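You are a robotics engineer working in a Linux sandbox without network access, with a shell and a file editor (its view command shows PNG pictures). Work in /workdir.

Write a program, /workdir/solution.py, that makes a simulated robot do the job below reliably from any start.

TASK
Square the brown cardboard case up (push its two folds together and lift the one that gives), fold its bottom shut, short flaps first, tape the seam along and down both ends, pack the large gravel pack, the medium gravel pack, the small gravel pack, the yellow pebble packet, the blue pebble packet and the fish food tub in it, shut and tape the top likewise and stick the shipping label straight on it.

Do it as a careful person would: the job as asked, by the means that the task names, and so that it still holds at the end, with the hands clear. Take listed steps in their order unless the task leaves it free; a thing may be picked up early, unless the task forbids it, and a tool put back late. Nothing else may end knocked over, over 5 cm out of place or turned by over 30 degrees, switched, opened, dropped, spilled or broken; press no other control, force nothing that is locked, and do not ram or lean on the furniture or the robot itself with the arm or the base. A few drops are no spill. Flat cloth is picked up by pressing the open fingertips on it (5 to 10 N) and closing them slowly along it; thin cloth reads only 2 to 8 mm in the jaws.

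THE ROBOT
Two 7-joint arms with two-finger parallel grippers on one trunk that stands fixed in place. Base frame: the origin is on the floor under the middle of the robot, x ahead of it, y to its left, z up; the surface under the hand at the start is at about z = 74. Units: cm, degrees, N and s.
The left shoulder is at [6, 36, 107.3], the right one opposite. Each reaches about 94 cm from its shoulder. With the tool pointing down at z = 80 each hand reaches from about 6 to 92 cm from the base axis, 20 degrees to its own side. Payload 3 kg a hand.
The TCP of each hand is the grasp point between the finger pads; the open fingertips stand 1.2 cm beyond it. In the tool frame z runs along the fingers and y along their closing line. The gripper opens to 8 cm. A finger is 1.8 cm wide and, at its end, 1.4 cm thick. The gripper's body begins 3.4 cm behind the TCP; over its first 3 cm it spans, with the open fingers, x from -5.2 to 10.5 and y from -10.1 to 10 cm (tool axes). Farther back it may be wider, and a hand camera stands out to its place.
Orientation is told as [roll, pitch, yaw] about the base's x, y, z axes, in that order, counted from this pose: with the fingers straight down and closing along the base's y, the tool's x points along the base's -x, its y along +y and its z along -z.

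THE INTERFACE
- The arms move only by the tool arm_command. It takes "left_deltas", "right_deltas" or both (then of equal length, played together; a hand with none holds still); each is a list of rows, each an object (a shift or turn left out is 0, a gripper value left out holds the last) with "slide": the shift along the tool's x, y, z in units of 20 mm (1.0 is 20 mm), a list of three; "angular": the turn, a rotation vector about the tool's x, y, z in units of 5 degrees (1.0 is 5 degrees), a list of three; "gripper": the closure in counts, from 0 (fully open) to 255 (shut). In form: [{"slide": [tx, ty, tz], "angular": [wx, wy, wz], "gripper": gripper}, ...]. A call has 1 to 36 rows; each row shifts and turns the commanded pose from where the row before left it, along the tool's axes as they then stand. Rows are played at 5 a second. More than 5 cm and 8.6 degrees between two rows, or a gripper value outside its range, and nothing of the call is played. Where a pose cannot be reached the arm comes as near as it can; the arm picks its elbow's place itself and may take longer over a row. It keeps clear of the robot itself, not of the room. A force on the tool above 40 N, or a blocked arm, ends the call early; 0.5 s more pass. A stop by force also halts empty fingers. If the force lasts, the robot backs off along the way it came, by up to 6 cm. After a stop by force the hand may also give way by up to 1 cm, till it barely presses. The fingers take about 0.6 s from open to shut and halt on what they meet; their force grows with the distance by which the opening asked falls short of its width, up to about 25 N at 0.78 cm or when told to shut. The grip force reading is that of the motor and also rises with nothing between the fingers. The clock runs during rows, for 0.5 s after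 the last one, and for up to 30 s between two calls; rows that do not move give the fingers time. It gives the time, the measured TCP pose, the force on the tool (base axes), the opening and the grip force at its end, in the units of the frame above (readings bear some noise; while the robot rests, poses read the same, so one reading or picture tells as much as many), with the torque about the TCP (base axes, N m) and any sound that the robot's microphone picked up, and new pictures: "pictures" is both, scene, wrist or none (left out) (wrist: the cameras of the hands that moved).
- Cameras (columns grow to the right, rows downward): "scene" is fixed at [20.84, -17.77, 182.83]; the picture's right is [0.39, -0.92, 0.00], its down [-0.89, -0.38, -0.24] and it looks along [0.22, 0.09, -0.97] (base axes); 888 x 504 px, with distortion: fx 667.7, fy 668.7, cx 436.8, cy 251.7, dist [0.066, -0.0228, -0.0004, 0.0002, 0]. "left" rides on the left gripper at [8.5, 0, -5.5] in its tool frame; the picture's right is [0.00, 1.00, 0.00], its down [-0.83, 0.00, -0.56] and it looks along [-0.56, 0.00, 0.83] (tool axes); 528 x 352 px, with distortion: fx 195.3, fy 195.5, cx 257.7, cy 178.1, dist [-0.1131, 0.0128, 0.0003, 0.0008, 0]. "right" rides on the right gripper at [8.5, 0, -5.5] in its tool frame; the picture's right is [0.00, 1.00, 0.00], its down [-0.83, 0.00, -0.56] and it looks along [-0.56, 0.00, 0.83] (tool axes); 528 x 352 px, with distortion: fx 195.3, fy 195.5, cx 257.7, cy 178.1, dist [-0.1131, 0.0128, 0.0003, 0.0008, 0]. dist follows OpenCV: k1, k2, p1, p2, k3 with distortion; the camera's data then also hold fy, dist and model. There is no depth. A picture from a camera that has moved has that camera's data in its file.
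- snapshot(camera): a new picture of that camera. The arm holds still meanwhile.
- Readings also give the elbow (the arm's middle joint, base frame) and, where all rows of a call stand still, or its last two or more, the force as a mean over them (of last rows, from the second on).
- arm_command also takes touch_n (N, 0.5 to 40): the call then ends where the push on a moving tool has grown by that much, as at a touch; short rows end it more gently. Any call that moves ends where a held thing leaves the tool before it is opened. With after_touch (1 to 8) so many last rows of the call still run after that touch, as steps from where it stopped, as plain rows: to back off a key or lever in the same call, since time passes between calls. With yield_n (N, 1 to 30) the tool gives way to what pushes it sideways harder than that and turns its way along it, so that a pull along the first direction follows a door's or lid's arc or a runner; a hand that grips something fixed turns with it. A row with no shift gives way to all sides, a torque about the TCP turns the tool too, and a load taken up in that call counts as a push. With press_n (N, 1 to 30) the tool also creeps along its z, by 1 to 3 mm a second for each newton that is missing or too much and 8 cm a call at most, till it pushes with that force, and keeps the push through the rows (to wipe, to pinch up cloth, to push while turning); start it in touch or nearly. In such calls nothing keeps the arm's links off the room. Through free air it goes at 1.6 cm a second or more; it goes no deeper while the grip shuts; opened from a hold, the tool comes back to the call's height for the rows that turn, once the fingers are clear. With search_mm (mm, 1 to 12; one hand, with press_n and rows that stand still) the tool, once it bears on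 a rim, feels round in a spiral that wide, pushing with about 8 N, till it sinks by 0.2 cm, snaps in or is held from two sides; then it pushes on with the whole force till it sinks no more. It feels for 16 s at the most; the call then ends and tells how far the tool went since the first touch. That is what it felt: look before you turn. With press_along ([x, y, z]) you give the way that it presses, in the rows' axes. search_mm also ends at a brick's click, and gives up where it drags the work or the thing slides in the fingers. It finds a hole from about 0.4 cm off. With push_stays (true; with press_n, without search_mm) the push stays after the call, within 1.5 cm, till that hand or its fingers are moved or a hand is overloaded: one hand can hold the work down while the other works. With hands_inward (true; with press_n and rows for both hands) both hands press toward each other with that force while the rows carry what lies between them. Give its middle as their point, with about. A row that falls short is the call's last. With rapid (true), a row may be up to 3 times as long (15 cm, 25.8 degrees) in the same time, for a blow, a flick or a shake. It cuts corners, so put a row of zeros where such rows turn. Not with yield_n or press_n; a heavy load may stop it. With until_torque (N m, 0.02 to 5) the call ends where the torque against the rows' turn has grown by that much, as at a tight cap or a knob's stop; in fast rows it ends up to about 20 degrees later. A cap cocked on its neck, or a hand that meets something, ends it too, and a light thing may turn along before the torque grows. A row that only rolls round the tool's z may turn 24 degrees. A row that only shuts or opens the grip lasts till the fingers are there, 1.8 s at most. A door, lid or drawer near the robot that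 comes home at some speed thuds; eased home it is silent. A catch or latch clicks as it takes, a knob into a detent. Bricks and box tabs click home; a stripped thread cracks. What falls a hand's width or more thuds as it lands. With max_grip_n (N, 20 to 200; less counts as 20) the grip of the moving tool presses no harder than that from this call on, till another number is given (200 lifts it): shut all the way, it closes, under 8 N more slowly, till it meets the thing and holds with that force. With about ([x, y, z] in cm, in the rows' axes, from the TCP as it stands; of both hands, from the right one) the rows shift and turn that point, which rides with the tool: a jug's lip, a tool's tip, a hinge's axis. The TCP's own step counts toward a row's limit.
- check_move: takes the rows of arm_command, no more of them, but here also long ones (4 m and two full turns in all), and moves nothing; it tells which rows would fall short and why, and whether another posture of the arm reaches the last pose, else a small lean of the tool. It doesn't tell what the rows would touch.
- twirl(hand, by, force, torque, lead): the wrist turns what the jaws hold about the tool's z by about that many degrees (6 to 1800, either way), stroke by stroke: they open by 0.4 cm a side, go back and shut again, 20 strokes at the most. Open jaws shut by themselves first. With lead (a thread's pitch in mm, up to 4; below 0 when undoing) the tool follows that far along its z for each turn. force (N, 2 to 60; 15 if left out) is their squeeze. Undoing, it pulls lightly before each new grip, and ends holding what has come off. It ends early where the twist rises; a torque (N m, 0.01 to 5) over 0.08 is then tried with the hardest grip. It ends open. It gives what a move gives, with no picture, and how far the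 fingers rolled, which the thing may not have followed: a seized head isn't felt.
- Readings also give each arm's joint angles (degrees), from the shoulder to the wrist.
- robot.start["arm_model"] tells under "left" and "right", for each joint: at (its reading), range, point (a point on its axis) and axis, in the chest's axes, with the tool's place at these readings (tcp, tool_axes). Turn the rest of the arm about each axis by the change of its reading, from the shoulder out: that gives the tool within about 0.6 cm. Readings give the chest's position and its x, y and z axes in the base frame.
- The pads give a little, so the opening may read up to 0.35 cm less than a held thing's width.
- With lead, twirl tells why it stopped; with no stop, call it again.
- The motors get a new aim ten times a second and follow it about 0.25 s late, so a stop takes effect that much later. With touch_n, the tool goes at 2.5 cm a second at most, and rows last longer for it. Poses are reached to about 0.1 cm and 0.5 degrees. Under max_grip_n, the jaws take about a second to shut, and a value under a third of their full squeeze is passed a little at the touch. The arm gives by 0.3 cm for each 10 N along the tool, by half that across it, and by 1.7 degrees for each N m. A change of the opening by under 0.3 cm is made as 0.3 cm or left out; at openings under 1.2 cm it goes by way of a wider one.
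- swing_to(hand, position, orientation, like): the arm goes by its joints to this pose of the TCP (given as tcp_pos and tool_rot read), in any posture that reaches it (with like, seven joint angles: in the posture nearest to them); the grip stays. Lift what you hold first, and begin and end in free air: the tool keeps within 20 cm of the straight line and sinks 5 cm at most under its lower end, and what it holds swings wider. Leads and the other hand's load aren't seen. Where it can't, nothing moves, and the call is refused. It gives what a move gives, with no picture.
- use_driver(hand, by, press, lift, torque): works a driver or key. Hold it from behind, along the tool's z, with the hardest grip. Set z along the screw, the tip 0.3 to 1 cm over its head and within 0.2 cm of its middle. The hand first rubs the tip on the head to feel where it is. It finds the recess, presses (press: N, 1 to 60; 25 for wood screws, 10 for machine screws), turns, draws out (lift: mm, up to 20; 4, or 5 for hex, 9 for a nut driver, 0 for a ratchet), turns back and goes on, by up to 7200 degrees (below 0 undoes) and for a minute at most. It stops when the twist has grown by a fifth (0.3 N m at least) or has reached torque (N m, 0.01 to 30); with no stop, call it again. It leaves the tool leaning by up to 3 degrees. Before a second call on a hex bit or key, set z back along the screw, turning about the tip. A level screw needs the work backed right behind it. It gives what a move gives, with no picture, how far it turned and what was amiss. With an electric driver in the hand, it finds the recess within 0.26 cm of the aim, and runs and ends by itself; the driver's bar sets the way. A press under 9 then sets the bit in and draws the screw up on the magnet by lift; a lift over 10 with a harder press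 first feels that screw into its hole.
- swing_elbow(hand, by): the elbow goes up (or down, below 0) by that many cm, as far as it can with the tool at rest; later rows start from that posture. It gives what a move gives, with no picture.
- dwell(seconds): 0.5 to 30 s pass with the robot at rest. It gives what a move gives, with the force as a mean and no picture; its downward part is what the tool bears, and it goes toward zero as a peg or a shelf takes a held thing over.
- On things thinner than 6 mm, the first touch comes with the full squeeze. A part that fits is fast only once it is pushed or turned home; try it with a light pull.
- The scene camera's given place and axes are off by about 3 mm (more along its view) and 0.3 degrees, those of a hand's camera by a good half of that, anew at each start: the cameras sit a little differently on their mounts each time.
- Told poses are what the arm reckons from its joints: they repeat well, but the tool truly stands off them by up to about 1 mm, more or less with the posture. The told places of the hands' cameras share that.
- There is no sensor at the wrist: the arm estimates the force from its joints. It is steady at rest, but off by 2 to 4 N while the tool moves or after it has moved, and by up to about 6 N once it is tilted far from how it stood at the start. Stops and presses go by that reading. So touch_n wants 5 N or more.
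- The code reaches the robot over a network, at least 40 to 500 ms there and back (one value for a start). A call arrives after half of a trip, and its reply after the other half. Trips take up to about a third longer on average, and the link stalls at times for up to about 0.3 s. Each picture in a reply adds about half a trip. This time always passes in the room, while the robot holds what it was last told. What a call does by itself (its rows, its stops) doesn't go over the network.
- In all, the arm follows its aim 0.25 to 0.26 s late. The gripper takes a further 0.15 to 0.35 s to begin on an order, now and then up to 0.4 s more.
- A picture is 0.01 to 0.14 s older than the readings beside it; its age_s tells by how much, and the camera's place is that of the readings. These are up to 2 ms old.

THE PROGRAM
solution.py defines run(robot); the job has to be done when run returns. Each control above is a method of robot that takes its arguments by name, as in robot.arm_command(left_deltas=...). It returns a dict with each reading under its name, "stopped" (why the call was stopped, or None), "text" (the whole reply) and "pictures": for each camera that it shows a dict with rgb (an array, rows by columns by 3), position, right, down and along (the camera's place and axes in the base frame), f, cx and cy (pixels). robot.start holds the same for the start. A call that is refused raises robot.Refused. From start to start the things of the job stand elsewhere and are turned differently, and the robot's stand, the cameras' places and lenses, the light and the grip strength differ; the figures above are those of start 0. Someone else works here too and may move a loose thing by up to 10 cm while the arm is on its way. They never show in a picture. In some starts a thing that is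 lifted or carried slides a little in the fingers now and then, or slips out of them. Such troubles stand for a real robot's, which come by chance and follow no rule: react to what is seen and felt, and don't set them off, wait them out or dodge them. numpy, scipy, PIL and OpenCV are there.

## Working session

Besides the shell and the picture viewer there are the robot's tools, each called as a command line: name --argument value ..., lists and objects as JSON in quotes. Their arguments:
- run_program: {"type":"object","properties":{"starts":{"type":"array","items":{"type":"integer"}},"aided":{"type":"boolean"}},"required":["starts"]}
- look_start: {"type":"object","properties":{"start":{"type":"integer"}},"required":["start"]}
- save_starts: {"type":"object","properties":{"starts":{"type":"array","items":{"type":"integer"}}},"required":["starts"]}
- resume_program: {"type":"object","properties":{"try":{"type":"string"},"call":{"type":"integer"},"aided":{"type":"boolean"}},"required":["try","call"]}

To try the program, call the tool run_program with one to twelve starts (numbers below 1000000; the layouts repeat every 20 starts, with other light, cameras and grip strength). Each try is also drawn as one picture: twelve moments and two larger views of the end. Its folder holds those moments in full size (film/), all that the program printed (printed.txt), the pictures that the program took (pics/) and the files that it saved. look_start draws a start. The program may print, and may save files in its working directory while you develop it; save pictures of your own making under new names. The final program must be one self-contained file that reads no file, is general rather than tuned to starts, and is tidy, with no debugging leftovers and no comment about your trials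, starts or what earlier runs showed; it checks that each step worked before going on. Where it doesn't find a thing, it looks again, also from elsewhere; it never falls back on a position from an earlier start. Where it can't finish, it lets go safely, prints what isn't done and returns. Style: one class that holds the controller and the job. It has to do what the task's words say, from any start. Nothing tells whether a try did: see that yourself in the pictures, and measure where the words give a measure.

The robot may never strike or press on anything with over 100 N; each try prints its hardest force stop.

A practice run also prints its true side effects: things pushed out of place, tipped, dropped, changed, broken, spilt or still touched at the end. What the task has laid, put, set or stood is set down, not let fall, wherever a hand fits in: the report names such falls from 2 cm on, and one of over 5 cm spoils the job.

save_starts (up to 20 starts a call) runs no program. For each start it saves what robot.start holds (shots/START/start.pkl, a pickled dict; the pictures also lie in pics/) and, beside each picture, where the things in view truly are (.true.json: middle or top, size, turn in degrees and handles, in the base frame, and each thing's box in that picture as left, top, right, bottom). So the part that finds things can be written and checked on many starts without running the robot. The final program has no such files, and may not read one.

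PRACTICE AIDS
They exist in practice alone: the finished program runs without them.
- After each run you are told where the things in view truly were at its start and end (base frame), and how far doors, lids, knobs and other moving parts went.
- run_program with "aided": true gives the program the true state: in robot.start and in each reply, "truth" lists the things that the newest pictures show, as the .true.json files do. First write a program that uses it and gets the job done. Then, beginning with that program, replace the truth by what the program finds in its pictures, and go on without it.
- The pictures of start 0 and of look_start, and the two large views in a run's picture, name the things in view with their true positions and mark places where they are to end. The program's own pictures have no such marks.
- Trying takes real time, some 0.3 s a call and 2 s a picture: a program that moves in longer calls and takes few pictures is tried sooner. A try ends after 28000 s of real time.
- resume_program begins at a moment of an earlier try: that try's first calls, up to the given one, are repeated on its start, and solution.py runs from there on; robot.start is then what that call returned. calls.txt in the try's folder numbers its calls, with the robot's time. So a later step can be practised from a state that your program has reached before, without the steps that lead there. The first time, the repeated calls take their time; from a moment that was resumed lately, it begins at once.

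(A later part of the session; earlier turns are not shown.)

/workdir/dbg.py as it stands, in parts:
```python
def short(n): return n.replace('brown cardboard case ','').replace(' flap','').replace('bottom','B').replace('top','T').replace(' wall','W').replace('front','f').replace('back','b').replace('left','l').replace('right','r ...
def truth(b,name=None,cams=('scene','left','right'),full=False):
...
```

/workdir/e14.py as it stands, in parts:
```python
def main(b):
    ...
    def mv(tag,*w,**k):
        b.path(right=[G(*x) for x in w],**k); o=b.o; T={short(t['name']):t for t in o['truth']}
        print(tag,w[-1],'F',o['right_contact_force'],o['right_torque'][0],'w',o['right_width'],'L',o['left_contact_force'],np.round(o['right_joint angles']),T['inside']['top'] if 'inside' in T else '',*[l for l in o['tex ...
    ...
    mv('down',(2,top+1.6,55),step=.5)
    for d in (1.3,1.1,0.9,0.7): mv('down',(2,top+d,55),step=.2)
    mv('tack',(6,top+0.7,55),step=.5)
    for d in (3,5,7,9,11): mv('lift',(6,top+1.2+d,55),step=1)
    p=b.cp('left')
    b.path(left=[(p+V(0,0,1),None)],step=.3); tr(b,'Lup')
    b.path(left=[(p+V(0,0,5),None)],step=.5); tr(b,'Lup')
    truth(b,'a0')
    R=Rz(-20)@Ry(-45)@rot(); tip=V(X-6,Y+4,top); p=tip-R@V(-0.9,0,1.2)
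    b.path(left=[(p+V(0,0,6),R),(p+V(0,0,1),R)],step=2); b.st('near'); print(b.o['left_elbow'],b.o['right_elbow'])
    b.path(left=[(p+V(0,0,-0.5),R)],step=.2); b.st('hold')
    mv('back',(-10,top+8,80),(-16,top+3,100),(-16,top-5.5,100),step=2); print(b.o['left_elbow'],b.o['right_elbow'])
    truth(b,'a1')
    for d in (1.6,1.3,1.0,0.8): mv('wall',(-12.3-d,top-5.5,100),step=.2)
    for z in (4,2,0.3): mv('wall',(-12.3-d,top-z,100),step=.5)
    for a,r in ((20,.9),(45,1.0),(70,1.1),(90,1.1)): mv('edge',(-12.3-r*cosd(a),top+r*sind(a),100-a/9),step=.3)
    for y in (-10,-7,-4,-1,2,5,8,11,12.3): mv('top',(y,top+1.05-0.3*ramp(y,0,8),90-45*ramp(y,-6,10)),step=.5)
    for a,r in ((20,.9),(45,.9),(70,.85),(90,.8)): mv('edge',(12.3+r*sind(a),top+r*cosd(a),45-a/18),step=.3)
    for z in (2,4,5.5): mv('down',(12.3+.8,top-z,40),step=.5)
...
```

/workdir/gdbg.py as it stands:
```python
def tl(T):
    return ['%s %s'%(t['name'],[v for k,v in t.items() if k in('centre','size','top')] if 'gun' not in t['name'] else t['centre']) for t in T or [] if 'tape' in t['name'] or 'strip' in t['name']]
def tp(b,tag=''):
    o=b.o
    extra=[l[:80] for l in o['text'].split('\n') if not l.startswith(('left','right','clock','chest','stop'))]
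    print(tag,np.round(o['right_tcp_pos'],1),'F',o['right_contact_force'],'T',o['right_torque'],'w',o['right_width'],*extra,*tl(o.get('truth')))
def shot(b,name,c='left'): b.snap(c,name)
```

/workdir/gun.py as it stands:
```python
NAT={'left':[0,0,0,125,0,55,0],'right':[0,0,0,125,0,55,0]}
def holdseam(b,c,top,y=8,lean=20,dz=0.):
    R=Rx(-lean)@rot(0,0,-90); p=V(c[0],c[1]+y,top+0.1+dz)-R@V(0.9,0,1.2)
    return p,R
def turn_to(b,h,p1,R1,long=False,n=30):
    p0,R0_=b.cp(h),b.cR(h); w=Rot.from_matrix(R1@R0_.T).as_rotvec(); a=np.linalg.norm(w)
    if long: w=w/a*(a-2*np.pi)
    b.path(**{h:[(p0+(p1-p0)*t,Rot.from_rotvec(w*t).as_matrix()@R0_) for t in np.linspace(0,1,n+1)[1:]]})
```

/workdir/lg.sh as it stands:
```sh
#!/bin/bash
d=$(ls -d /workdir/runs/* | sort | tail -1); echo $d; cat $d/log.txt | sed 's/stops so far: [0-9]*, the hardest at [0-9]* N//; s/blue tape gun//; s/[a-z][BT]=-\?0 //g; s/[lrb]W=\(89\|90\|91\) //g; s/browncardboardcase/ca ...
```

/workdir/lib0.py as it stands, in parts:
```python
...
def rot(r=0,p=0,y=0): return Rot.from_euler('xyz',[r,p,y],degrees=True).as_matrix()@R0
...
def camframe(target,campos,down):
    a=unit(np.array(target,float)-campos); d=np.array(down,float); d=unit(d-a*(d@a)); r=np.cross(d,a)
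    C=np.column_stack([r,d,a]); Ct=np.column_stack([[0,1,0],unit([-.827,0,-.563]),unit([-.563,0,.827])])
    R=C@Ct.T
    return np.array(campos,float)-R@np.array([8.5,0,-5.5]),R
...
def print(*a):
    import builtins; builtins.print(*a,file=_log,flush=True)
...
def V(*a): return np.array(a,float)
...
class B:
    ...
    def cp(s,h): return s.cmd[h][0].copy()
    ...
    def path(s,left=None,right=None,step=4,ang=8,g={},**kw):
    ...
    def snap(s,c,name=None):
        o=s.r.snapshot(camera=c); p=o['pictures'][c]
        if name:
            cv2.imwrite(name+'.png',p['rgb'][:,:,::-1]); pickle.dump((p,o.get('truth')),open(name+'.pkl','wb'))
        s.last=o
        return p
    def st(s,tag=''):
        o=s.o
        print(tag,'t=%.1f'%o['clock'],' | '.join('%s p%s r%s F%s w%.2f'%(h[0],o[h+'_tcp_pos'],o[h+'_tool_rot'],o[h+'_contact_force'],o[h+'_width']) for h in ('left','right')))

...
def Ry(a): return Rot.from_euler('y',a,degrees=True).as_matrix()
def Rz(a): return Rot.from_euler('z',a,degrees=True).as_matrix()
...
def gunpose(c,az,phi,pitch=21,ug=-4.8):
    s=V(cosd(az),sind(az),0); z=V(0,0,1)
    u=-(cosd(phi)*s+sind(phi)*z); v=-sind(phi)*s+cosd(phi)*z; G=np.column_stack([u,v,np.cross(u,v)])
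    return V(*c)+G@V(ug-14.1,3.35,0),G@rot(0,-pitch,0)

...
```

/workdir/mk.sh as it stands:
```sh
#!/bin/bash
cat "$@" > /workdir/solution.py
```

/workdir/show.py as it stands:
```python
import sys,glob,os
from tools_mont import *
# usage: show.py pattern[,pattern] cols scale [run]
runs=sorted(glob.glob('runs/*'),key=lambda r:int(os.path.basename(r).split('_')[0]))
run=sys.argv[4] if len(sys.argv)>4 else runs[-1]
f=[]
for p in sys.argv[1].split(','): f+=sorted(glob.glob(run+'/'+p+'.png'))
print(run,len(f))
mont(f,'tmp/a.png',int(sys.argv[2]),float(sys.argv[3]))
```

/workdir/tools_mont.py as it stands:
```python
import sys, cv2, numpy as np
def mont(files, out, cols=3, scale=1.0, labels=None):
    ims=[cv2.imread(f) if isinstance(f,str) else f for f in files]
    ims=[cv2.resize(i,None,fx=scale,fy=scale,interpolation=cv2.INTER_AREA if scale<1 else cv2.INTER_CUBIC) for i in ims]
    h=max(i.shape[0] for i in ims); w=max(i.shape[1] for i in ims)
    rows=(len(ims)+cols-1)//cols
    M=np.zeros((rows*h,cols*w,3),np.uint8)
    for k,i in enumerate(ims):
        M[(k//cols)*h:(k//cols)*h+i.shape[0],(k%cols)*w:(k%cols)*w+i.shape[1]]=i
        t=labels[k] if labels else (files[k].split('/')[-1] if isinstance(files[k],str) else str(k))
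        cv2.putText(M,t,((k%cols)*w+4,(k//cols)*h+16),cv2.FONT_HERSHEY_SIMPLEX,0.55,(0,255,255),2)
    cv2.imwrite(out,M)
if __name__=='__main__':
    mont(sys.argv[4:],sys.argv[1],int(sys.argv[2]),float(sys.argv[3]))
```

```bash
cd /workdir; tail -9 runs/041_start0/calls.txt | tr '\n' ';'; python3 - <<'E'
s=open('e14.py').read()
i=s.index("    mv('up'"); j=s.index("    R=Rz(-20)")
s=s[:i]+s[j:]
s=s.replace("V(-0.9,0,1.2)","V(0.9,0,1.2)").replace("p+V(0,0,-0.5)","p+V(0,0,-0.5)")
open('e14.py','w').write(s)
E
./mk.sh lib0.py dbg.py gdbg.py steps.py gun.py e14.py
```

```text
126 248.6 s arm_command;127 248.7 s snapshot;128 248.9 s snapshot;129 249.1 s snapshot;130 252.3 s arm_command;131 254.6 s arm_command;132 254.7 s snapshot;133 254.8 s snapshot;134 255.0 s snapshot;
```

resume_program --try "041_start0" --call 129 --aided true

```text
start 0: the program ran to its end; ended at 320 s after 44 calls; force stops 0; side effects: tape gun is still touched; picture: runs/042_start0/film.png
truly, at the start (base frame, cm): large gravel pack middle [37.7, 2.0, 76.3], turned -92.0 degrees; brown cardboard case inside top [44.5, -20.0, 82.3], turned -90.0 degrees; medium gravel pack middle [46.0, 2.0, 76.0], turned -89.0 degrees; small gravel pack middle [54.3, 2.0, 75.8], turned -86.0 degrees; yellow pebble packet middle [37.7, 12.7, 75.7], turned -88.0 degrees; blue pebble packet middle [46.0, 12.7, 75.7], turned -93.0 degrees; fish food tub middle [54.3, 12.7, 76.3], turned -90.0 degrees; shipping label middle [66.5, -55.0, 81.5], turned -90.0 degrees; brown cardboard case back wall middle [49.0, -36.0, 75.0], turned to 178.0 degrees (shut 90.0, open 0.0); brown cardboard case back bottom flap middle [40.0, -36.0, 75.0], turned to 0.0 degrees (shut 90.0, open 0.0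); brown cardboard case back top flap middle [58.0, -36.0, 75.0], turned to 0.0 degrees (shut 90.0, open 0.0); order tray middle [46.0, 6.5, 74.6], turned -90.0 degrees; brown cardboard case front bottom flap middle [40.0, -20.0, 74.1], turned to 0.0 degrees (shut 90.0, open 0.0); brown cardboard case front top flap middle [58.0, -20.0, 74.1], turned to 0.0 degrees (shut 90.0, open 0.0); brown cardboard case left bottom flap middle [40.3, -16.0, 74.8], turned to 0.0 degrees (shut 90.0, open 0.0); brown cardboard case left wall middle [49.0, -16.0, 74.8], turned to 2.0 degrees (shut 90.0, open 0.0)
truly, at the end (base frame, cm): brown cardboard case middle [41.9, -29.6, 87.0], turned -90.0 degrees; large gravel pack middle [37.7, 2.0, 76.3], turned -92.0 degrees; brown cardboard case inside top [50.1, -29.6, 91.5], turned -90.0 degrees; medium gravel pack middle [46.0, 2.0, 76.0], turned -89.0 degrees; yellow pebble packet middle [37.7, 12.7, 75.7], turned -88.0 degrees; blue pebble packet middle [46.0, 12.7, 75.7], turned -93.0 degrees; fish food tub middle [54.3, 12.7, 76.3], turned -90.0 degrees; shipping label middle [66.5, -55.0, 81.5], turned -90.0 degrees; blue tape gun middle [50.1, -56.7, 119.0], turned 90.0 degrees; brown cardboard case left wall middle [50.1, -17.5, 87.0], turned to 89.7 degrees (shut 90.0, open 0.0); brown cardboard case left bottom flap middle [50.1, -21.5, 91.7], turned to 90.0 degrees (shut 90.0, open 0.0); brown cardboard case left top flap middle [50.1, -17.5, 78.3], turned to 0.0 degrees (shut 90.0, open 0.0); brown cardboard case front bottom flap middle [46.0, -29.6, 92.0], turned to 90.3 degrees (shut 90.0, open 0.0); brown cardboard case back bottom flap middle [54.2, -29.7, 92.0], turned to 90.3 degrees (shut 90.0, open 0.0); brown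 cardboard case back wall middle [58.2, -29.7, 87.0], turned to 90.3 degrees (shut 90.0, open 0.0); order tray middle [46.0, 6.5, 74.6], turned -90.0 degrees
truly, parts that move: brown cardboard case back wall turns from 90 (shut) to 0 (open) degrees: 178 at the start, 90.3 to 178 on the way, 90.3 at the end; brown cardboard case back bottom flap turns from 90 (shut) to 0 (open) degrees: 0 at the start, 0 to 90.3 on the way, 90.3 at the end; brown cardboard case back top flap turns from 90 (shut) to 0 (open) degrees: 0 at the start, 0 to 0 on the way, 0 at the end; brown cardboard case front bottom flap turns from 90 (shut) to 0 (open) degrees: 0 at the start, 0 to 90.3 on the way, 90.3 at the end; brown cardboard case front top flap turns from 90 (shut) to 0 (open) degrees: 0 at the start, 0 to 1.3 on the way, 1.3 at the end; brown cardboard case left bottom flap turns from 90 (shut) to 0 (open) degrees: 0 at the start, 0 to 90 on the way, 90 at the end; brown cardboard case left wall turns from 90 (shut) to 0 (open) degrees: 2 at the start, 2 to 89.7 on the way, 89.7 at the end; brown cardboard case right bottom flap turns from 90 (shut) to 0 (open) degrees: 90 at the start, 90 to 90 on the way, 90 at the end
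```

```bash
cd /workdir; ./lg.sh 80 200 | sed 's/00000000000[0-9]*//g'
```

```text
/workdir/runs/042_start0
near t=252.5 l p[43.93, -26.03, 94.62] r[-0.1, -45.2, -20.0] F[-1.7, 0.3, 1.1] w7.98 | r p[50.12, -44.22, 122.0] r[62.6, 50.0, 56.2] F[-2.4, -0.9, -2.9] w2.20
[19.89, 17.4, 130.32] [28.5, -42.48, 130.09]
hold t=254.7 l p[43.92, -26.04, 93.63] r[-0.1, -45.4, -19.9] F[-1.4, 0.9, 10.0] w7.98 | r p[50.11, -44.21, 122.01] r[62.6, 50.0, 56.2] F[-2.4, -0.9, -2.8] w2.20
back (-16, 86.65, 100) F [-2.0, -1.1, -2.6] 0.48 w 2.2 L [-0.9, 0.2, 10.0] [ 16.  42.  10.  69.  22. 133.  40.] [50.1, -30.1, 91.5] fB=90 bB=90
[20.11, 17.0, 129.79] [31.8, -26.99, 125.2]
   a1 bB=90 fB=90 fT=1 lB=90 rB=90 ('case', [42.0, -30.0, 87.0], -90.0, 90) ('inside', [50.1, -30.1, 91.5], -90.0, None) ('bluetapegun', [50.2, -6.6, 99.8], -90.0, 90)
wall (-13.9, 86.65, 100) F [-2.0, 0.1, -3.8] 0.29 w 2.2 L [-0.6, 0.2, 10.0] [ 15.  40.  10.  71.  21. 133.  38.] [50.1, -30.1, 91.5] fB=90 bB=90
wall (-13.6, 86.65, 100) F [-2.1, -0.3, -4.4] 0.3 w 2.2 L [-0.8, 0.1, 9.7] [ 15.  40.   9.  72.  20. 133.  37.] [50.1, -30.1, 91.5] fB=90 bB=90
wall (-13.3, 86.65, 100) F [-2.1, -0.2, -4.0] 0.29 w 2.2 L [-0.7, 0.2, 9.7] [ 14.  40.   9.  72.  20. 133.  37.] [50.1, -30.1, 91.5] fB=90 bB=90
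wall (-13.1, 86.65, 100) F [-1.9, 1.4, -3.7] 0.82 w 2.2 L [-0.7, 0.3, 10.0] [ 14.  40.   9.  72.  20. 133.  36.] [50.1, -30.1, 91.5] fB=90 bB=90
wall (-13.1, 88.15, 100) F [-2.2, 1.8, -4.8] 0.85 w 2.2 L [-0.8, 0.2, 9.9] [ 14.  39.  10.  71.  21. 135.  37.] [50.1, -30.1, 91.5] fB=90 bB=90
wall (-13.1, 90.15, 100) F [-2.7, 1.2, -5.1] 0.9 w 2.2 L [-0.8, 0.4, 9.6] [ 14.  39.  10.  69.  22. 137.  38.] [50.1, -30.1, 91.5] fB=90 bB=90
wall (-13.1, 91.85, 100) F [-2.0, 1.5, -5.0] 0.9 w 2.2 L [-0.8, 0.1, 9.9] [ 14.  38.  10.  68.  23. 139.  40.] [50.1, -30.1, 91.5] fB=90 bB=90
edge (-13.145723358707318, 92.45781812899311, 97.77777777777777) F [-2.6, -0.4, -4.7] 0.35 w 2.2 L [-1.1, 0.1, 10.1] [ 13.  37.  10.  68.  23. 139.  38.] [50.1, -30.1, 91.5] fB=90 bB=90
edge (-13.007106781186549, 92.85710678118656, 95.0) F [-2.2, 0.3, -5.4] 0.2 w 2.2 L [-1.5, -0.3, 10.2] [ 12.  36.  10.  70.  23. 139.  35.] [50.1, -30.1, 91.5] fB=90 bB=90
edge (-12.676222157658236, 93.1836618828645, 92.22222222222223) F [-2.8, -0.3, -4.4] 0.39 w 2.2 L [-1.4, 0.6, 10.4] [ 10.  34.  10.  71.  23. 139.  32.] [50.1, -30.1, 91.5] fB=90 bB=90
edge (-12.3, 93.25, 90.0) F [-2.4, -0.5, -2.8] 0.48 w 2.2 L [-1.4, 0.2, 10.8] [  9.  33.  10.  73.  22. 139.  29.] [50.1, -30.1, 91.5] fB=90 bB=90
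top (-10, 93.2, 90) F [-2.0, -0.1, 0.4] 0.27 w 2.2 L [-1.7, 0.3, 11.3] [  7.  32.  10.  75.  20. 139.  26.] [50.1, -30.1, 91.5] heard: rip fB=90 bB=90
top (-7, 93.2, 90) F [-2.0, 0.7, 3.8] 0.27 w 2.2 L [-1.5, 0.4, 10.8] [  6.  30.   9.  77.  17. 140.  23.] [50.1, -30.1, 91.5] heard: rip fB=90 bB=90
top (-4, 93.2, 84.375) F [-1.6, -0.2, 4.0] 0.29 w 2.2 L [-1.5, 0.2, 11.0] [  1.  28.   9.  80.  14. 140.  13.] [50.1, -30.1, 91.5] heard: rip fB=90 bB=90
top (-1, 93.2, 75.9375) F [-1.9, 0.5, 5.1] 0.66 w 2.2 L [-1.7, -0.5, 10.2] [ -5.  26.   9.  82.  11. 140.  -1.] [50.1, -30.1, 91.5] heard: rip, rip fB=90 bB=90
top (2, 93.125, 67.5) F [-2.7, 0.9, 5.0] 0.81 w 2.2 L [-2.1, -0.5, 10.2] [-10.  27.   8.  82.   7. 141. -14.] [50.1, -30.1, 91.5] heard: rip fB=90 bB=90
top (5, 93.0125, 59.0625) F [-3.3, 0.7, 5.2] 0.75 w 2.2 L [-2.1, -0.4, 9.6] [-16.  29.   8.  80.   3. 143. -26.] [50.1, -30.1, 91.5] heard: rip, rip fB=90 bB=90
top (8, 92.9, 50.625) F [-1.6, -0.5, 5.8] 0.93 w 2.2 L [-1.2, 0.3, 9.9] [-21.  34.   9.  76.  -1. 145. -39.] [50.1, -30.1, 91.5] heard: rip fB=90 bB=90
top (11, 92.9, 45) F [-2.3, 0.3, 4.1] 0.81 w 2.2 L [-1.0, 0.0, 10.0] [-25.  38.   9.  71.  -6. 147. -48.] [50.1, -30.1, 91.5] heard: rip, rip fB=90 bB=90
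top (12.3, 92.9, 45) F [-2.4, 1.0, 3.7] 0.8 w 2.2 L [-1.4, 0.6, 9.2] [-26.  39.   9.  70.  -8. 147. -50.] [50.1, -30.1, 91.5] fB=90 bB=90
edge (12.607818128993102, 92.99572335870732, 43.888888888888886) F [-2.5, -0.7, 0.9] 0.04 w 2.2 L [-1.5, 0.4, 9.6] [-26.  40.   9.  69.  -8. 147. -50.] [50.1, -30.1, 91.5] fB=90 bB=90
edge (12.936396103067894, 92.7863961030679, 42.5) F [-2.5, -0.6, -1.1] 0.07 w 2.2 L [-1.6, 0.5, 9.3] [-26.  41.   9.  68.  -9. 148. -52.] [50.1, -30.1, 91.5] fB=90 bB=90
edge (13.098738727668023, 92.44071712182682, 41.111111111111114) F [-2.6, -4.5, 5.5] 0.42 w 2.2 L [-1.7, 0.2, 8.9] [-27.  42.  10.  67.  -9. 148. -54.] [50.1, -30.1, 91.5] fB=90 bB=90
edge (13.1, 92.15, 40.0) F [-3.0, -7.7, 10.8] 0.77 w 2.2 L [-1.8, 0.0, 9.9] [-28.  43.  10.  66. -10. 148. -55.] [50.1, -30.1, 91.5] fB=90 bB=90
down (13.1, 90.15, 40) F [-1.5, -1.4, -1.5] -0.03 w 2.2 L [-1.5, 0.9, 10.8] [-27.  43.   9.  69.  -9. 145. -54.] [50.1, -29.7, 91.5] fB=90 bB=90
down (13.1, 88.15, 40) F [-2.2, -2.6, -2.8] -0.21 w 2.2 L [-1.6, 1.0, 10.5] [-27.  44.   9.  70.  -9. 143. -53.] [50.1, -29.7, 91.5] fB=90 bB=90
down (13.1, 86.65, 40) F [-2.6, -2.5, -1.6] -0.19 w 2.2 L [-1.8, 1.1, 10.8] [-27.  45.   9.  71.  -9. 141. -53.] [50.1, -29.7, 91.5] fB=90 bB=90
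off (15.6, 88.75, 40) F [-2.2, 0.7, -3.9] 0.25 w 2.2 L [-1.5, 1.2, 10.2] [-28.  46.   9.  66. -12. 145. -57.] [50.1, -29.7, 91.5] fB=90 bB=90
off (17.0, 90.15, 40) F [-2.5, -0.2, -4.6] 0.24 w 2.2 L [-1.8, 1.2, 11.0] [-29.  47.   9.  62. -14. 148. -60.] [50.1, -29.7, 91.5] fB=90 bB=90
off (18.4, 91.55, 40) F [-2.8, 0.3, -4.0] 0.15 w 2.2 L [-1.6, 1.2, 10.8] [-29.  49.   9.  58. -17. 151. -62.] [50.1, -29.7, 91.5] fB=90 bB=90
off (19.8, 92.95, 40) F [-2.8, 0.5, -3.9] 0.14 w 2.2 L [-1.5, 1.0, 10.3] [-30.  50.   8.  52. -20. 154. -66.] [50.1, -29.7, 91.5] fB=90 bB=90
off (21.2, 94.35, 40) F [-2.5, -1.4, -2.8] 0.16 w 2.2 L [-1.1, 1.0, 11.3] [-29.  53.   8.  46. -24. 157. -70.] [50.1, -29.7, 91.5] fB=90 bB=90
off (24, 104.15, 60) F [-2.8, -1.5, -4.4] 0.18 w 2.2 L [-1.5, 0.7, 9.6] [-19.  53.  -1.  27. -44. 169. -80.] [50.1, -29.7, 91.5] heard: snap fB=90 bB=90
   d1 bB=90 fB=90 lB=90 ('case', [41.9, -29.6, 87.0], -90.0, 90) ('inside', [50.1, -29.6, 91.5], -90.0, None) ('bluetapegun', [50.1, -56.7, 118.9], 90.0, 90)
```

```bash
cd /workdir; python3 show.py 'a1,d1' 1 0.95 2>&1 | tail -2
```

```text
runs/042_start0 2
```

View /workdir/tmp/a.png

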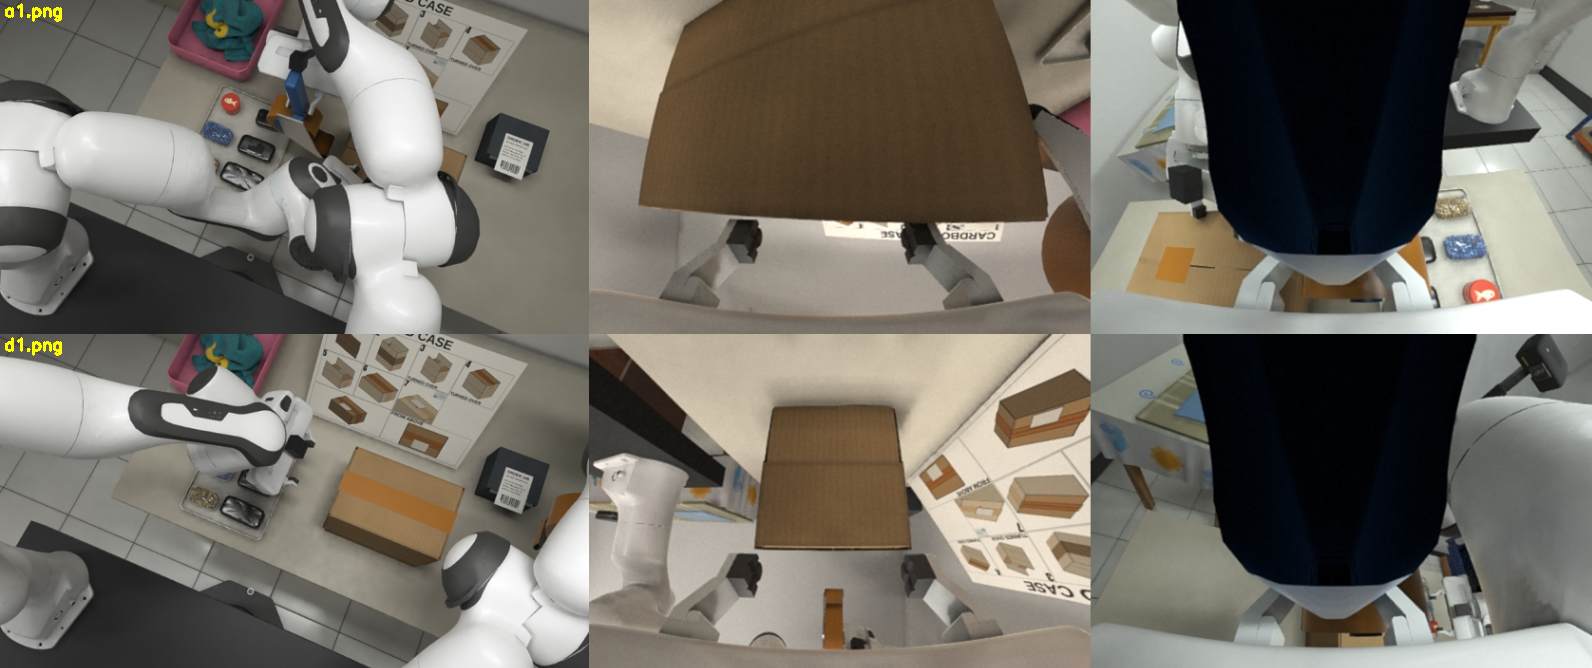

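```bash
cd /workdir; cat > gt.py <<'E'
X,Y,top=50.15,-30.1,92.15
def G(y,z,phi): return gunpose(V(X,Y-y,z+0.25),-90,phi)
def mv(b,tag,*w,**k):
    b.path(right=[G(*x) for x in w],**k); o=b.o; T={short(t['name']):t for t in o['truth']}
    print(tag,np.round(w[-1],2),'F',o['right_contact_force'],o['right_torque'][0],'w',o['right_width'],'L',o['left_contact_force'][2],'q4',round(o['right_joint angles'][3]),T['inside']['top'] if 'inside' in T else '',*[l for l in o['text'].split('\n') if l.startswith('heard')])
E
cat > e14.py <<'E'
def main(b):
    b.snap('scene')
    b.path(left=[(b.cp('left')+V(0,0,-0.9),None)],step=.2); b.st('hold')
    e=11.9
    for d in (0.7,0.5,0.3): mv(b,'press',(e+d,top-4,40),step=.2)
    for z in (3,2,1): mv(b,'up',(e+.3,top-z,40),step=.3)
    mv(b,'out',(e+1.5,top-1,30),step=.3)
    for d in (0.9,0.7,0.5,0.3): mv(b,'press',(e+d,top-1,30),step=.2)
    for z in (2,3,4,5,6): mv(b,'down',(e+.3,top-z,30),step=.3)
    mv(b,'out',(e+1.5,top-1,15),step=.3)
    for d in (0.9,0.7,0.5): mv(b,'press',(e+d,top-1,15),step=.2)
    for z in (2,3,4,5,6): mv(b,'down',(e+.5,top-z,15),step=.3)
    mv(b,'off',(e+4,top-5,30),(e+4,top+8,50),step=2)
    mv(b,'back',(-10,top+8,80),(-16,top+3,110),(-16,top-4,130),step=2)
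    e=-12.7
    for d in (1.3,1.0,0.8,.6,.4): mv(b,'wall',(e-d,top-4,130),step=.2)
    for z in (3,2,1): mv(b,'wall',(e-d,top-z,130),step=.5)
    mv(b,'off',(-17,top,110),(-17,top+8,90),(22,top+8,60),step=2)
    b.path(left=[(b.cp('left')+V(0,0,8),None),(V(45,5,105),rot(0,0,-90)),camframe(V(50,-18,87),V(50,2,92),V(0,0,1))]); 
    truth(b,'d1')
E
./mk.sh lib0.py dbg.py gdbg.py steps.py gun.py gt.py e14.py
```

```text
(no output)
```

resume_program --try "042_start0" --call 163 --aided true

```text
start 0: the program ran to its end; ended at 357 s after 32 calls; force stops 1, the hardest at 123 N; side effects: order box front bottom is still touched; tape gun is still touched; picture: runs/043_start0/film.png
truly, at the start (base frame, cm): large gravel pack middle [37.7, 2.0, 76.3], turned -92.0 degrees; brown cardboard case inside top [44.5, -20.0, 82.3], turned -90.0 degrees; medium gravel pack middle [46.0, 2.0, 76.0], turned -89.0 degrees; small gravel pack middle [54.3, 2.0, 75.8], turned -86.0 degrees; yellow pebble packet middle [37.7, 12.7, 75.7], turned -88.0 degrees; blue pebble packet middle [46.0, 12.7, 75.7], turned -93.0 degrees; fish food tub middle [54.3, 12.7, 76.3], turned -90.0 degrees; shipping label middle [66.5, -55.0, 81.5], turned -90.0 degrees; brown cardboard case back wall middle [49.0, -36.0, 75.0], turned to 178.0 degrees (shut 90.0, open 0.0); brown cardboard case back bottom flap middle [40.0, -36.0, 75.0], turned to 0.0 degrees (shut 90.0, open 0.0); brown cardboard case back top flap middle [58.0, -36.0, 75.0], turned to 0.0 degrees (shut 90.0, open 0.0); order tray middle [46.0, 6.5, 74.6], turned -90.0 degrees; brown cardboard case front bottom flap middle [40.0, -20.0, 74.1], turned to 0.0 degrees (shut 90.0, open 0.0); brown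 cardboard case front top flap middle [58.0, -20.0, 74.1], turned to 0.0 degrees (shut 90.0, open 0.0); brown cardboard case left bottom flap middle [40.3, -16.0, 74.8], turned to 0.0 degrees (shut 90.0, open 0.0); brown cardboard case left wall middle [49.0, -16.0, 74.8], turned to 2.0 degrees (shut 90.0, open 0.0)
truly, at the end (base frame, cm): brown cardboard case middle [40.8, -29.6, 87.0], turned -90.0 degrees; large gravel pack middle [37.7, 2.0, 76.3], turned -92.0 degrees; brown cardboard case inside top [49.0, -29.6, 91.5], turned -90.0 degrees; medium gravel pack middle [46.0, 2.0, 76.0], turned -89.0 degrees; small gravel pack middle [54.3, 2.0, 75.8], turned -86.0 degrees; yellow pebble packet middle [37.7, 12.7, 75.7], turned -88.0 degrees; blue pebble packet middle [46.0, 12.7, 75.7], turned -93.0 degrees; fish food tub middle [54.3, 12.7, 76.3], turned -90.0 degrees; shipping label middle [66.5, -55.0, 81.5], turned -90.0 degrees; brown cardboard case front bottom flap middle [44.9, -29.6, 92.0], turned to 90.3 degrees (shut 90.0, open 0.0); brown cardboard case left bottom flap middle [49.0, -21.5, 91.7], turned to 90.0 degrees (shut 90.0, open 0.0); blue tape gun middle [50.4, -3.3, 102.8], turned -89.0 degrees; brown cardboard case back bottom flap middle [53.1, -29.7, 92.0], turned to 90.2 degrees (shut 90.0, open 0.0); brown cardboard case left wall middle [49.0, -17.5, 87.0], turned to 89.7 degrees (shut 90.0, open 0.0); brown cardboard case right bottom flap middle [49.0, -37.8, 91.7], turned to 90.0 degrees (shut 90.0, open 0.0); brown cardboard case back wall middle [57.1, -29.7, 87.0], turned to 90.3 degrees (shut 90.0, open 0.0)
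truly, parts that move: brown cardboard case back wall turns from 90 (shut) to 0 (open) degrees: 178 at the start, 90.3 to 178 on the way, 90.3 at the end; brown cardboard case back bottom flap turns from 90 (shut) to 0 (open) degrees: 0 at the start, 0 to 90.3 on the way, 90.2 at the end; brown cardboard case back top flap turns from 90 (shut) to 0 (open) degrees: 0 at the start, 0 to 0 on the way, 0 at the end; brown cardboard case front bottom flap turns from 90 (shut) to 0 (open) degrees: 0 at the start, 0 to 90.3 on the way, 90.3 at the end; brown cardboard case front top flap turns from 90 (shut) to 0 (open) degrees: 0 at the start, 0 to 1.3 on the way, 1.2 at the end; brown cardboard case left bottom flap turns from 90 (shut) to 0 (open) degrees: 0 at the start, 0 to 90 on the way, 90 at the end; brown cardboard case left wall turns from 90 (shut) to 0 (open) degrees: 2 at the start, 2 to 89.7 on the way, 89.7 at the end; brown cardboard case right bottom flap turns from 90 (shut) to 0 (open) degrees: 90 at the start, 90 to 90 on the way, 90 at the end
```

```bash
cd /workdir; ./lg.sh 80 200; python3 show.py 'd1' 1 0.95
```

```text
/workdir/runs/043_start0
hold t=309.0 l p[43.96, -26.21, 93.6] r[-0.2, -45.9, -19.9] F[-1.8, 0.2, 24.5] w7.98 | r p[50.16, -55.48, 101.68] r[72.7, 37.5, 62.9] F[-2.4, -2.5, -1.7] w2.20
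press [12.6  88.15 40.  ] F [-2.7, -3.9, -4.7] -0.11 w 2.24 L 24.9 q4 71 [50.1, -29.7, 91.5]
press [12.4  88.15 40.  ] F [-3.1, -5.2, -3.8] -0.2 w 2.28 L 24.7 q4 71 [50.1, -29.7, 91.5]
press [12.2  88.15 40.  ] F [-3.6, -5.3, -3.3] -0.36 w 2.32 L 24.7 q4 72 [50.1, -29.7, 91.5]
up [12.2  89.15 40.  ] F [-3.5, -2.5, -3.5] -0.18 w 2.32 L 25.0 q4 71 [50.1, -29.7, 91.5]
up [12.2  90.15 40.  ] F [-2.9, -2.9, -3.6] -0.19 w 2.32 L 24.6 q4 70 [50.1, -29.7, 91.5]
up [12.2  91.15 40.  ] F [-3.1, -2.8, -3.8] 0.03 w 2.32 L 24.7 q4 69 [50.1, -29.7, 91.5]
out [13.4  91.15 30.  ] F [-2.8, 0.5, -0.9] -0.05 w 2.32 L 24.9 q4 62 [50.1, -29.7, 91.5]
press [12.8  91.15 30.  ] F [-2.4, -1.3, -1.5] 0.09 w 2.32 L 25.6 q4 63 [50.1, -29.7, 91.5]
press [12.6  91.15 30.  ] F [-2.7, -3.3, -1.5] -0.12 w 2.32 L 25.3 q4 63 [50.1, -29.6, 91.5]
press [12.4  91.15 30.  ] F [-2.3, -5.5, -1.4] -0.32 w 2.32 L 25.5 q4 63 [50.1, -29.6, 91.5] heard: rip
press [12.2  91.15 30.  ] F [-2.3, -5.8, -1.8] -0.21 w 2.36 L 25.4 q4 64 [50.1, -29.6, 91.5]
down [12.2  90.15 30.  ] F [-1.7, -4.2, -0.7] -0.47 w 2.36 L 25.3 q4 64 [50.1, -29.6, 91.5]
down [12.2  89.15 30.  ] F [-1.8, -5.0, -1.1] -0.4 w 2.36 L 24.9 q4 65 [50.1, -29.6, 91.5] heard: rip
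down [12.2  88.15 30.  ] F [-2.7, -4.2, -0.4] -0.39 w 2.36 L 25.6 q4 65 [50.1, -29.6, 91.5]
down [12.2  87.15 30.  ] F [-2.3, -4.1, -0.7] -0.25 w 2.36 L 25.5 q4 65 [50.1, -29.6, 91.5]
down [12.2  86.15 30.  ] F [-1.7, -4.0, -0.3] -0.48 w 2.36 L 25.6 q4 66 [50.1, -29.6, 91.5]
out [13.4  91.15 15.  ] F [-2.7, 0.0, -2.3] 0.11 w 2.39 L 24.8 q4 49 [50.1, -29.6, 91.5]
press [12.8  91.15 15.  ] F [-2.6, -2.5, -1.9] 0.18 w 2.39 L 25.0 q4 52 [50.1, -29.6, 91.5]
press [12.6  91.15 15.  ] F [-2.4, -5.4, -1.7] -0.06 w 2.39 L 25.1 q4 52 [50.1, -29.6, 91.5]
press [12.4  91.15 15.  ] F [-2.3, -7.8, -1.6] -0.47 w 2.39 L 25.1 q4 53 [50.1, -29.6, 91.5] heard: rip
down [12.4  90.15 15.  ] F [-3.1, -6.2, -0.4] -0.37 w 2.39 L 25.2 q4 53 [50.1, -29.6, 91.5]
down [12.4  89.15 15.  ] F [-2.4, -5.3, -1.0] -0.41 w 2.39 L 24.9 q4 52 [50.1, -29.6, 91.5] heard: rip
down [12.4  88.15 15.  ] F [-2.2, -6.2, -0.2] -0.21 w 2.39 L 25.4 q4 53 [50.1, -29.6, 91.5]
down [12.4  87.15 15.  ] F [-1.8, -6.9, -1.2] -0.3 w 2.39 L 25.0 q4 53 [50.1, -29.6, 91.5]
down [12.4  86.15 15.  ] F [-1.9, -6.7, -1.7] -0.1 w 2.39 L 25.0 q4 52 [50.1, -29.6, 91.5]
off [ 15.9  100.15  50.  ] F [-2.8, -0.8, -3.1] 0.15 w 2.28 L 25.9 q4 54 [50.1, -29.6, 91.5] heard: snap
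  stopped: stopped in row 32 (left hand): the force on the tool passed its limit at 123 N (the readings are from after th
ABORT ['right hand out of reach, approached as far as the arm can: row 31 (row 31: the arm would meet the other arm; short by 0.9 cm and 1.0 degrees)', "right joints allow a turn about the tool's z of
 t=356.5 l p[43.82, -25.96, 93.65] r[-0.2, -45.6, -19.9] F[-0.3, 0.0, 2.6] w7.98 | r p[50.35, -2.49, 108.05] r[-55.1, 56.5, -49.8] F[-3.1, -0.9, -4.6] w2.20
[48.7, 31.8, 13.8, 102.3, -80.9, 33.6, 104.7] [13.5, 57.7, 30.4, 44.7, 17.2, 144.4, 73.7] [20.01, 17.09, 129.88] [34.7, -24.79, 118.19]
   abort bB=90 fB=90 fT=1 lB=90 rB=90 ('case', [40.8, -29.6, 87.0], -90.0, 90) ('inside', [49.0, -29.6, 91.5], -90.0, None) ('bluetapegun', [50.4, -3.3, 102.8], -89.0, 90)
runs/043_start0 0Traceback (most recent call last):
  File "/workdir/show.py", line 9, in <module>
    mont(f,'tmp/a.png',int(sys.argv[2]),float(sys.argv[3]))
    ~~~~^^^^^^^^^^^^^^^^^^^^^^^^^^^^^^^^^^^^^^^^^^^^^^^^^^^
  File "/workdir/tools_mont.py", line 5, in mont
    h=max(i.shape[0] for i in ims); w=max(i.shape[1] for i in ims)
ValueError: max() iterable argument is empty
```

```bash
cd /workdir
ls runs/00[4-9]*/*.png runs/01[0-3]*/*.png | grep -v film | tr '\n' ' ' | cut -c1-2500; ls tmp
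```

```text
runs/004_start0/n0.png runs/004_start0/n1.png runs/004_start0/n2.png runs/004_start0/n3.png runs/004_start0/n4.png runs/004_start0/n5.png runs/004_start0/n6.png runs/004_start0/p0.png runs/004_start0/p1.png runs/004_start0/p2.png runs/004_start0/q0.png runs/004_start0/q1.png runs/004_start0/q2.png runs/004_start0/r0.png runs/004_start0/r1.png runs/005_start0/s0.png runs/005_start0/s1.png runs/005_start0/s2.png runs/005_start0/s3.png runs/005_start0/s4.png runs/005_start0/s5.png runs/006_start0/s0.png runs/006_start0/s1.png runs/007_start0/h0.png runs/007_start0/h1.png runs/007_start0/h2.png runs/007_start0/h3.png runs/007_start0/s0.png runs/007_start0/s1.png runs/008_start0/s0.png runs/008_start0/s1.png runs/009_start0/s1.png runs/009_start0/s2.png runs/010_start0/s1.png runs/010_start0/s2.png runs/012_start0/s1.png runs/012_start0/s2.png runs/013_start0/t0.png runs/013_start0/t1.png runs/013_start0/t2_1.png runs/013_start0/t2_3.png runs/013_start0/t2_5.png runs/013_start0/t3.png runs/013_start0/t4_100.png runs/013_start0/t4_110.png runs/013_start0/t4_120.png runs/013_start0/t4_130.png runs/013_start0/t4_140.png runs/013_start0/t5_0.png runs/013_start0/t5_1.png runs/013_start0/t5_2.png runs/013_start0/t5_3.png 
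a.png
b.png
k1.py
k2.py
k3.py
k4.py
rights.png
scenes.png
```

```bash
cd /workdir; python3 show.py 'n0,n1,n2,n3,n4,n5,n6,p0,p1' 3 0.9 runs/004_start0
```

```text
runs/004_start0 9
```

View /workdir/tmp/a.png

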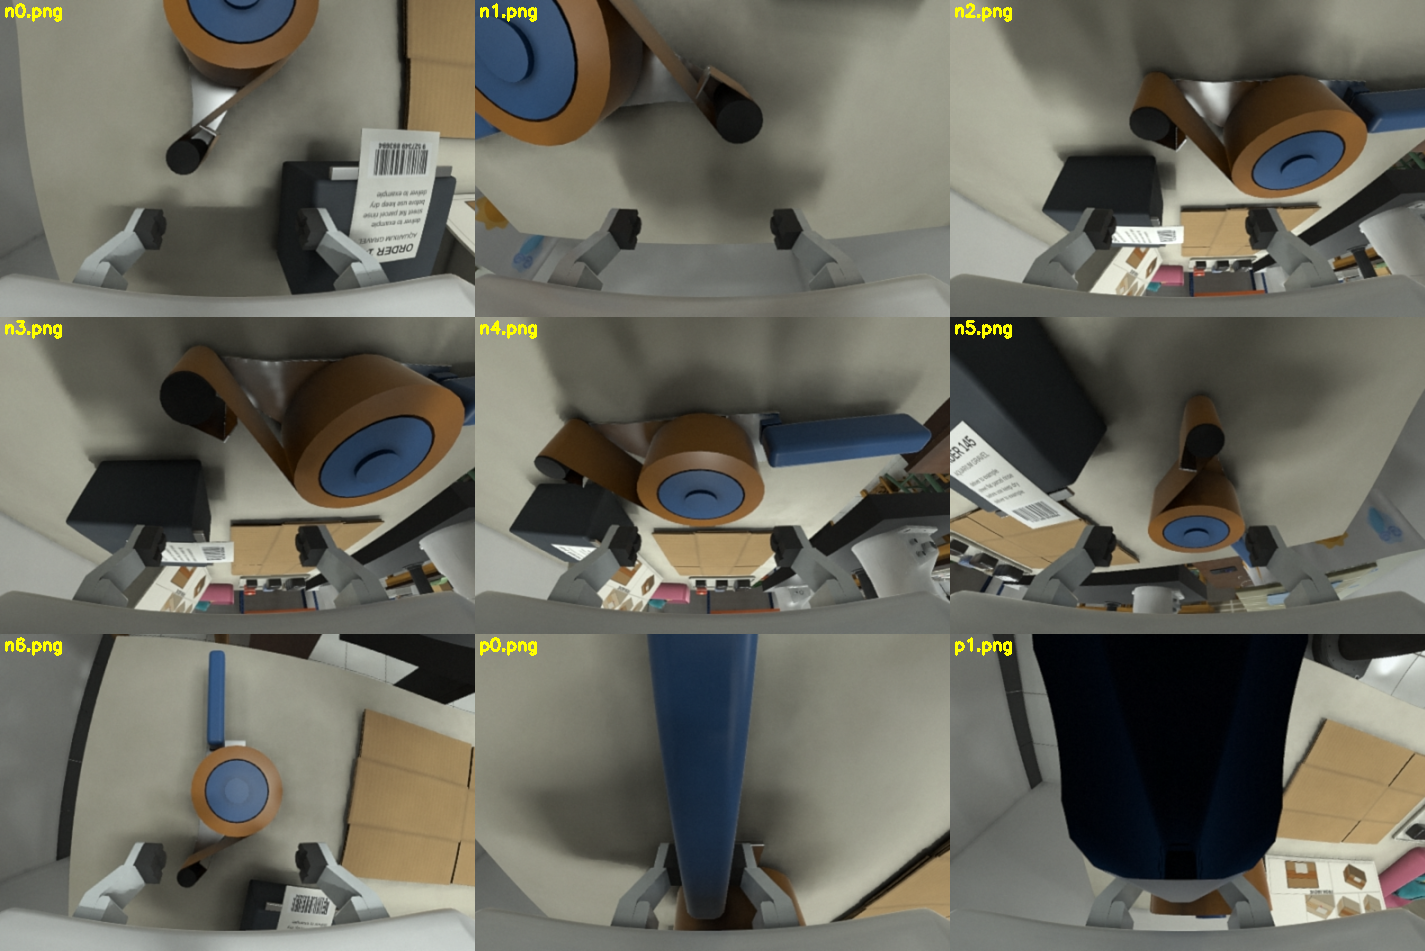

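```bash
cd /workdir; cat > e14.py <<'E'
def main(b):
    b.snap('scene')
    R=Rz(-30)@Ry(-55)@rot(); tip=V(X-6.3,Y+8,top); p=tip-R@V(0.9,0,1.2)
    b.path(left=[(p+V(0,0,6),R),(p+V(0,0,1),R)],step=2,g={'left':255}); b.st('near')
    b.path(left=[(p+V(0,0,-0.9),R)],step=.2); b.st('hold'); print(b.o['left_joint angles'],b.o['left_elbow'])
    mv(b,'back',(-10,top+8,80),(-16,top+3,100),(-16,top-4,100),step=2); print(b.o['right_joint angles'],b.o['right_elbow'])
    e=-12.3
    for phi in (100,110,120):
        mv(b,'turn',(e-2,top-4,phi),step=.5); print(b.o['right_joint angles'],b.o['right_elbow'])
        for d in (1.0,0.8,.6,.4,.2,0,-.3): mv(b,'wall',(e-d,top-4,phi),step=.2)
        for z in (2.5,1): mv(b,'wall',(e-d,top-z,phi),step=.5)
        mv(b,'turn',(e-2,top-1,phi),step=.5)
    truth(b,'d0')
    mv(b,'off',(-17,top,110),(-17,top+8,90),(22,top+8,60),step=2)
    b.path(left=[(b.cp('left')+V(0,0,8),None),(V(45,5,105),rot(0,0,-90)),camframe(V(50,-18,87),V(50,2,92),V(0,0,1))]); 
    truth(b,'d1')
E
./mk.sh lib0.py dbg.py gdbg.py steps.py gun.py gt.py e14.py
```

```text
(no output)
```

resume_program --try "042_start0" --call 129 --aided true

```text
start 0: the program ran to its end; ended at 314 s after 45 calls; force stops 0; side effects: tape gun is still touched; picture: runs/044_start0/film.png
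truly, at the start (base frame, cm): large gravel pack middle [37.7, 2.0, 76.3], turned -92.0 degrees; brown cardboard case inside top [44.5, -20.0, 82.3], turned -90.0 degrees; medium gravel pack middle [46.0, 2.0, 76.0], turned -89.0 degrees; small gravel pack middle [54.3, 2.0, 75.8], turned -86.0 degrees; yellow pebble packet middle [37.7, 12.7, 75.7], turned -88.0 degrees; blue pebble packet middle [46.0, 12.7, 75.7], turned -93.0 degrees; fish food tub middle [54.3, 12.7, 76.3], turned -90.0 degrees; shipping label middle [66.5, -55.0, 81.5], turned -90.0 degrees; brown cardboard case back wall middle [49.0, -36.0, 75.0], turned to 178.0 degrees (shut 90.0, open 0.0); brown cardboard case back bottom flap middle [40.0, -36.0, 75.0], turned to 0.0 degrees (shut 90.0, open 0.0); brown cardboard case back top flap middle [58.0, -36.0, 75.0], turned to 0.0 degrees (shut 90.0, open 0.0); order tray middle [46.0, 6.5, 74.6], turned -90.0 degrees; brown cardboard case front bottom flap middle [40.0, -20.0, 74.1], turned to 0.0 degrees (shut 90.0, open 0.0); brown cardboard case front top flap middle [58.0, -20.0, 74.1], turned to 0.0 degrees (shut 90.0, open 0.0); brown cardboard case left bottom flap middle [40.3, -16.0, 74.8], turned to 0.0 degrees (shut 90.0, open 0.0); brown cardboard case left wall middle [49.0, -16.0, 74.8], turned to 2.0 degrees (shut 90.0, open 0.0)
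truly, at the end (base frame, cm): brown cardboard case middle [42.0, -30.0, 87.0], turned -90.0 degrees; large gravel pack middle [37.7, 2.0, 76.3], turned -92.0 degrees; brown cardboard case inside top [50.1, -30.1, 91.5], turned -90.0 degrees; medium gravel pack middle [46.0, 2.0, 76.0], turned -89.0 degrees; yellow pebble packet middle [37.7, 12.7, 75.7], turned -88.0 degrees; blue pebble packet middle [46.0, 12.7, 75.7], turned -93.0 degrees; fish food tub middle [54.3, 12.7, 76.3], turned -90.0 degrees; shipping label middle [66.5, -55.0, 81.5], turned -90.0 degrees; blue tape gun middle [50.4, -54.5, 114.7], turned 88.0 degrees; brown cardboard case left wall middle [50.3, -18.0, 87.0], turned to 89.7 degrees (shut 90.0, open 0.0); brown cardboard case left bottom flap middle [50.2, -22.0, 91.7], turned to 90.0 degrees (shut 90.0, open 0.0); brown cardboard case left top flap middle [50.3, -18.0, 78.3], turned to 0.0 degrees (shut 90.0, open 0.0); brown cardboard case front bottom flap middle [46.0, -30.1, 92.0], turned to 90.3 degrees (shut 90.0, open 0.0); brown cardboard case back bottom flap middle [54.3, -30.2, 92.0], turned to 90.2 degrees (shut 90.0, open 0.0); order tray middle [46.0, 6.5, 74.6], turned -90.0 degrees; brown cardboard case back wall middle [58.3, -30.2, 87.0], turned to 90.3 degrees (shut 90.0, open 0.0)
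truly, parts that move: brown cardboard case back wall turns from 90 (shut) to 0 (open) degrees: 178 at the start, 90.3 to 178 on the way, 90.3 at the end; brown cardboard case back bottom flap turns from 90 (shut) to 0 (open) degrees: 0 at the start, 0 to 90.3 on the way, 90.2 at the end; brown cardboard case back top flap turns from 90 (shut) to 0 (open) degrees: 0 at the start, 0 to 0 on the way, 0 at the end; brown cardboard case front bottom flap turns from 90 (shut) to 0 (open) degrees: 0 at the start, 0 to 90.3 on the way, 90.3 at the end; brown cardboard case front top flap turns from 90 (shut) to 0 (open) degrees: 0 at the start, 0 to 0.8 on the way, 0.8 at the end; brown cardboard case left bottom flap turns from 90 (shut) to 0 (open) degrees: 0 at the start, 0 to 90 on the way, 90 at the end; brown cardboard case left wall turns from 90 (shut) to 0 (open) degrees: 2 at the start, 2 to 89.7 on the way, 89.7 at the end; brown cardboard case right bottom flap turns from 90 (shut) to 0 (open) degrees: 90 at the start, 90 to 90 on the way, 90 at the end
```

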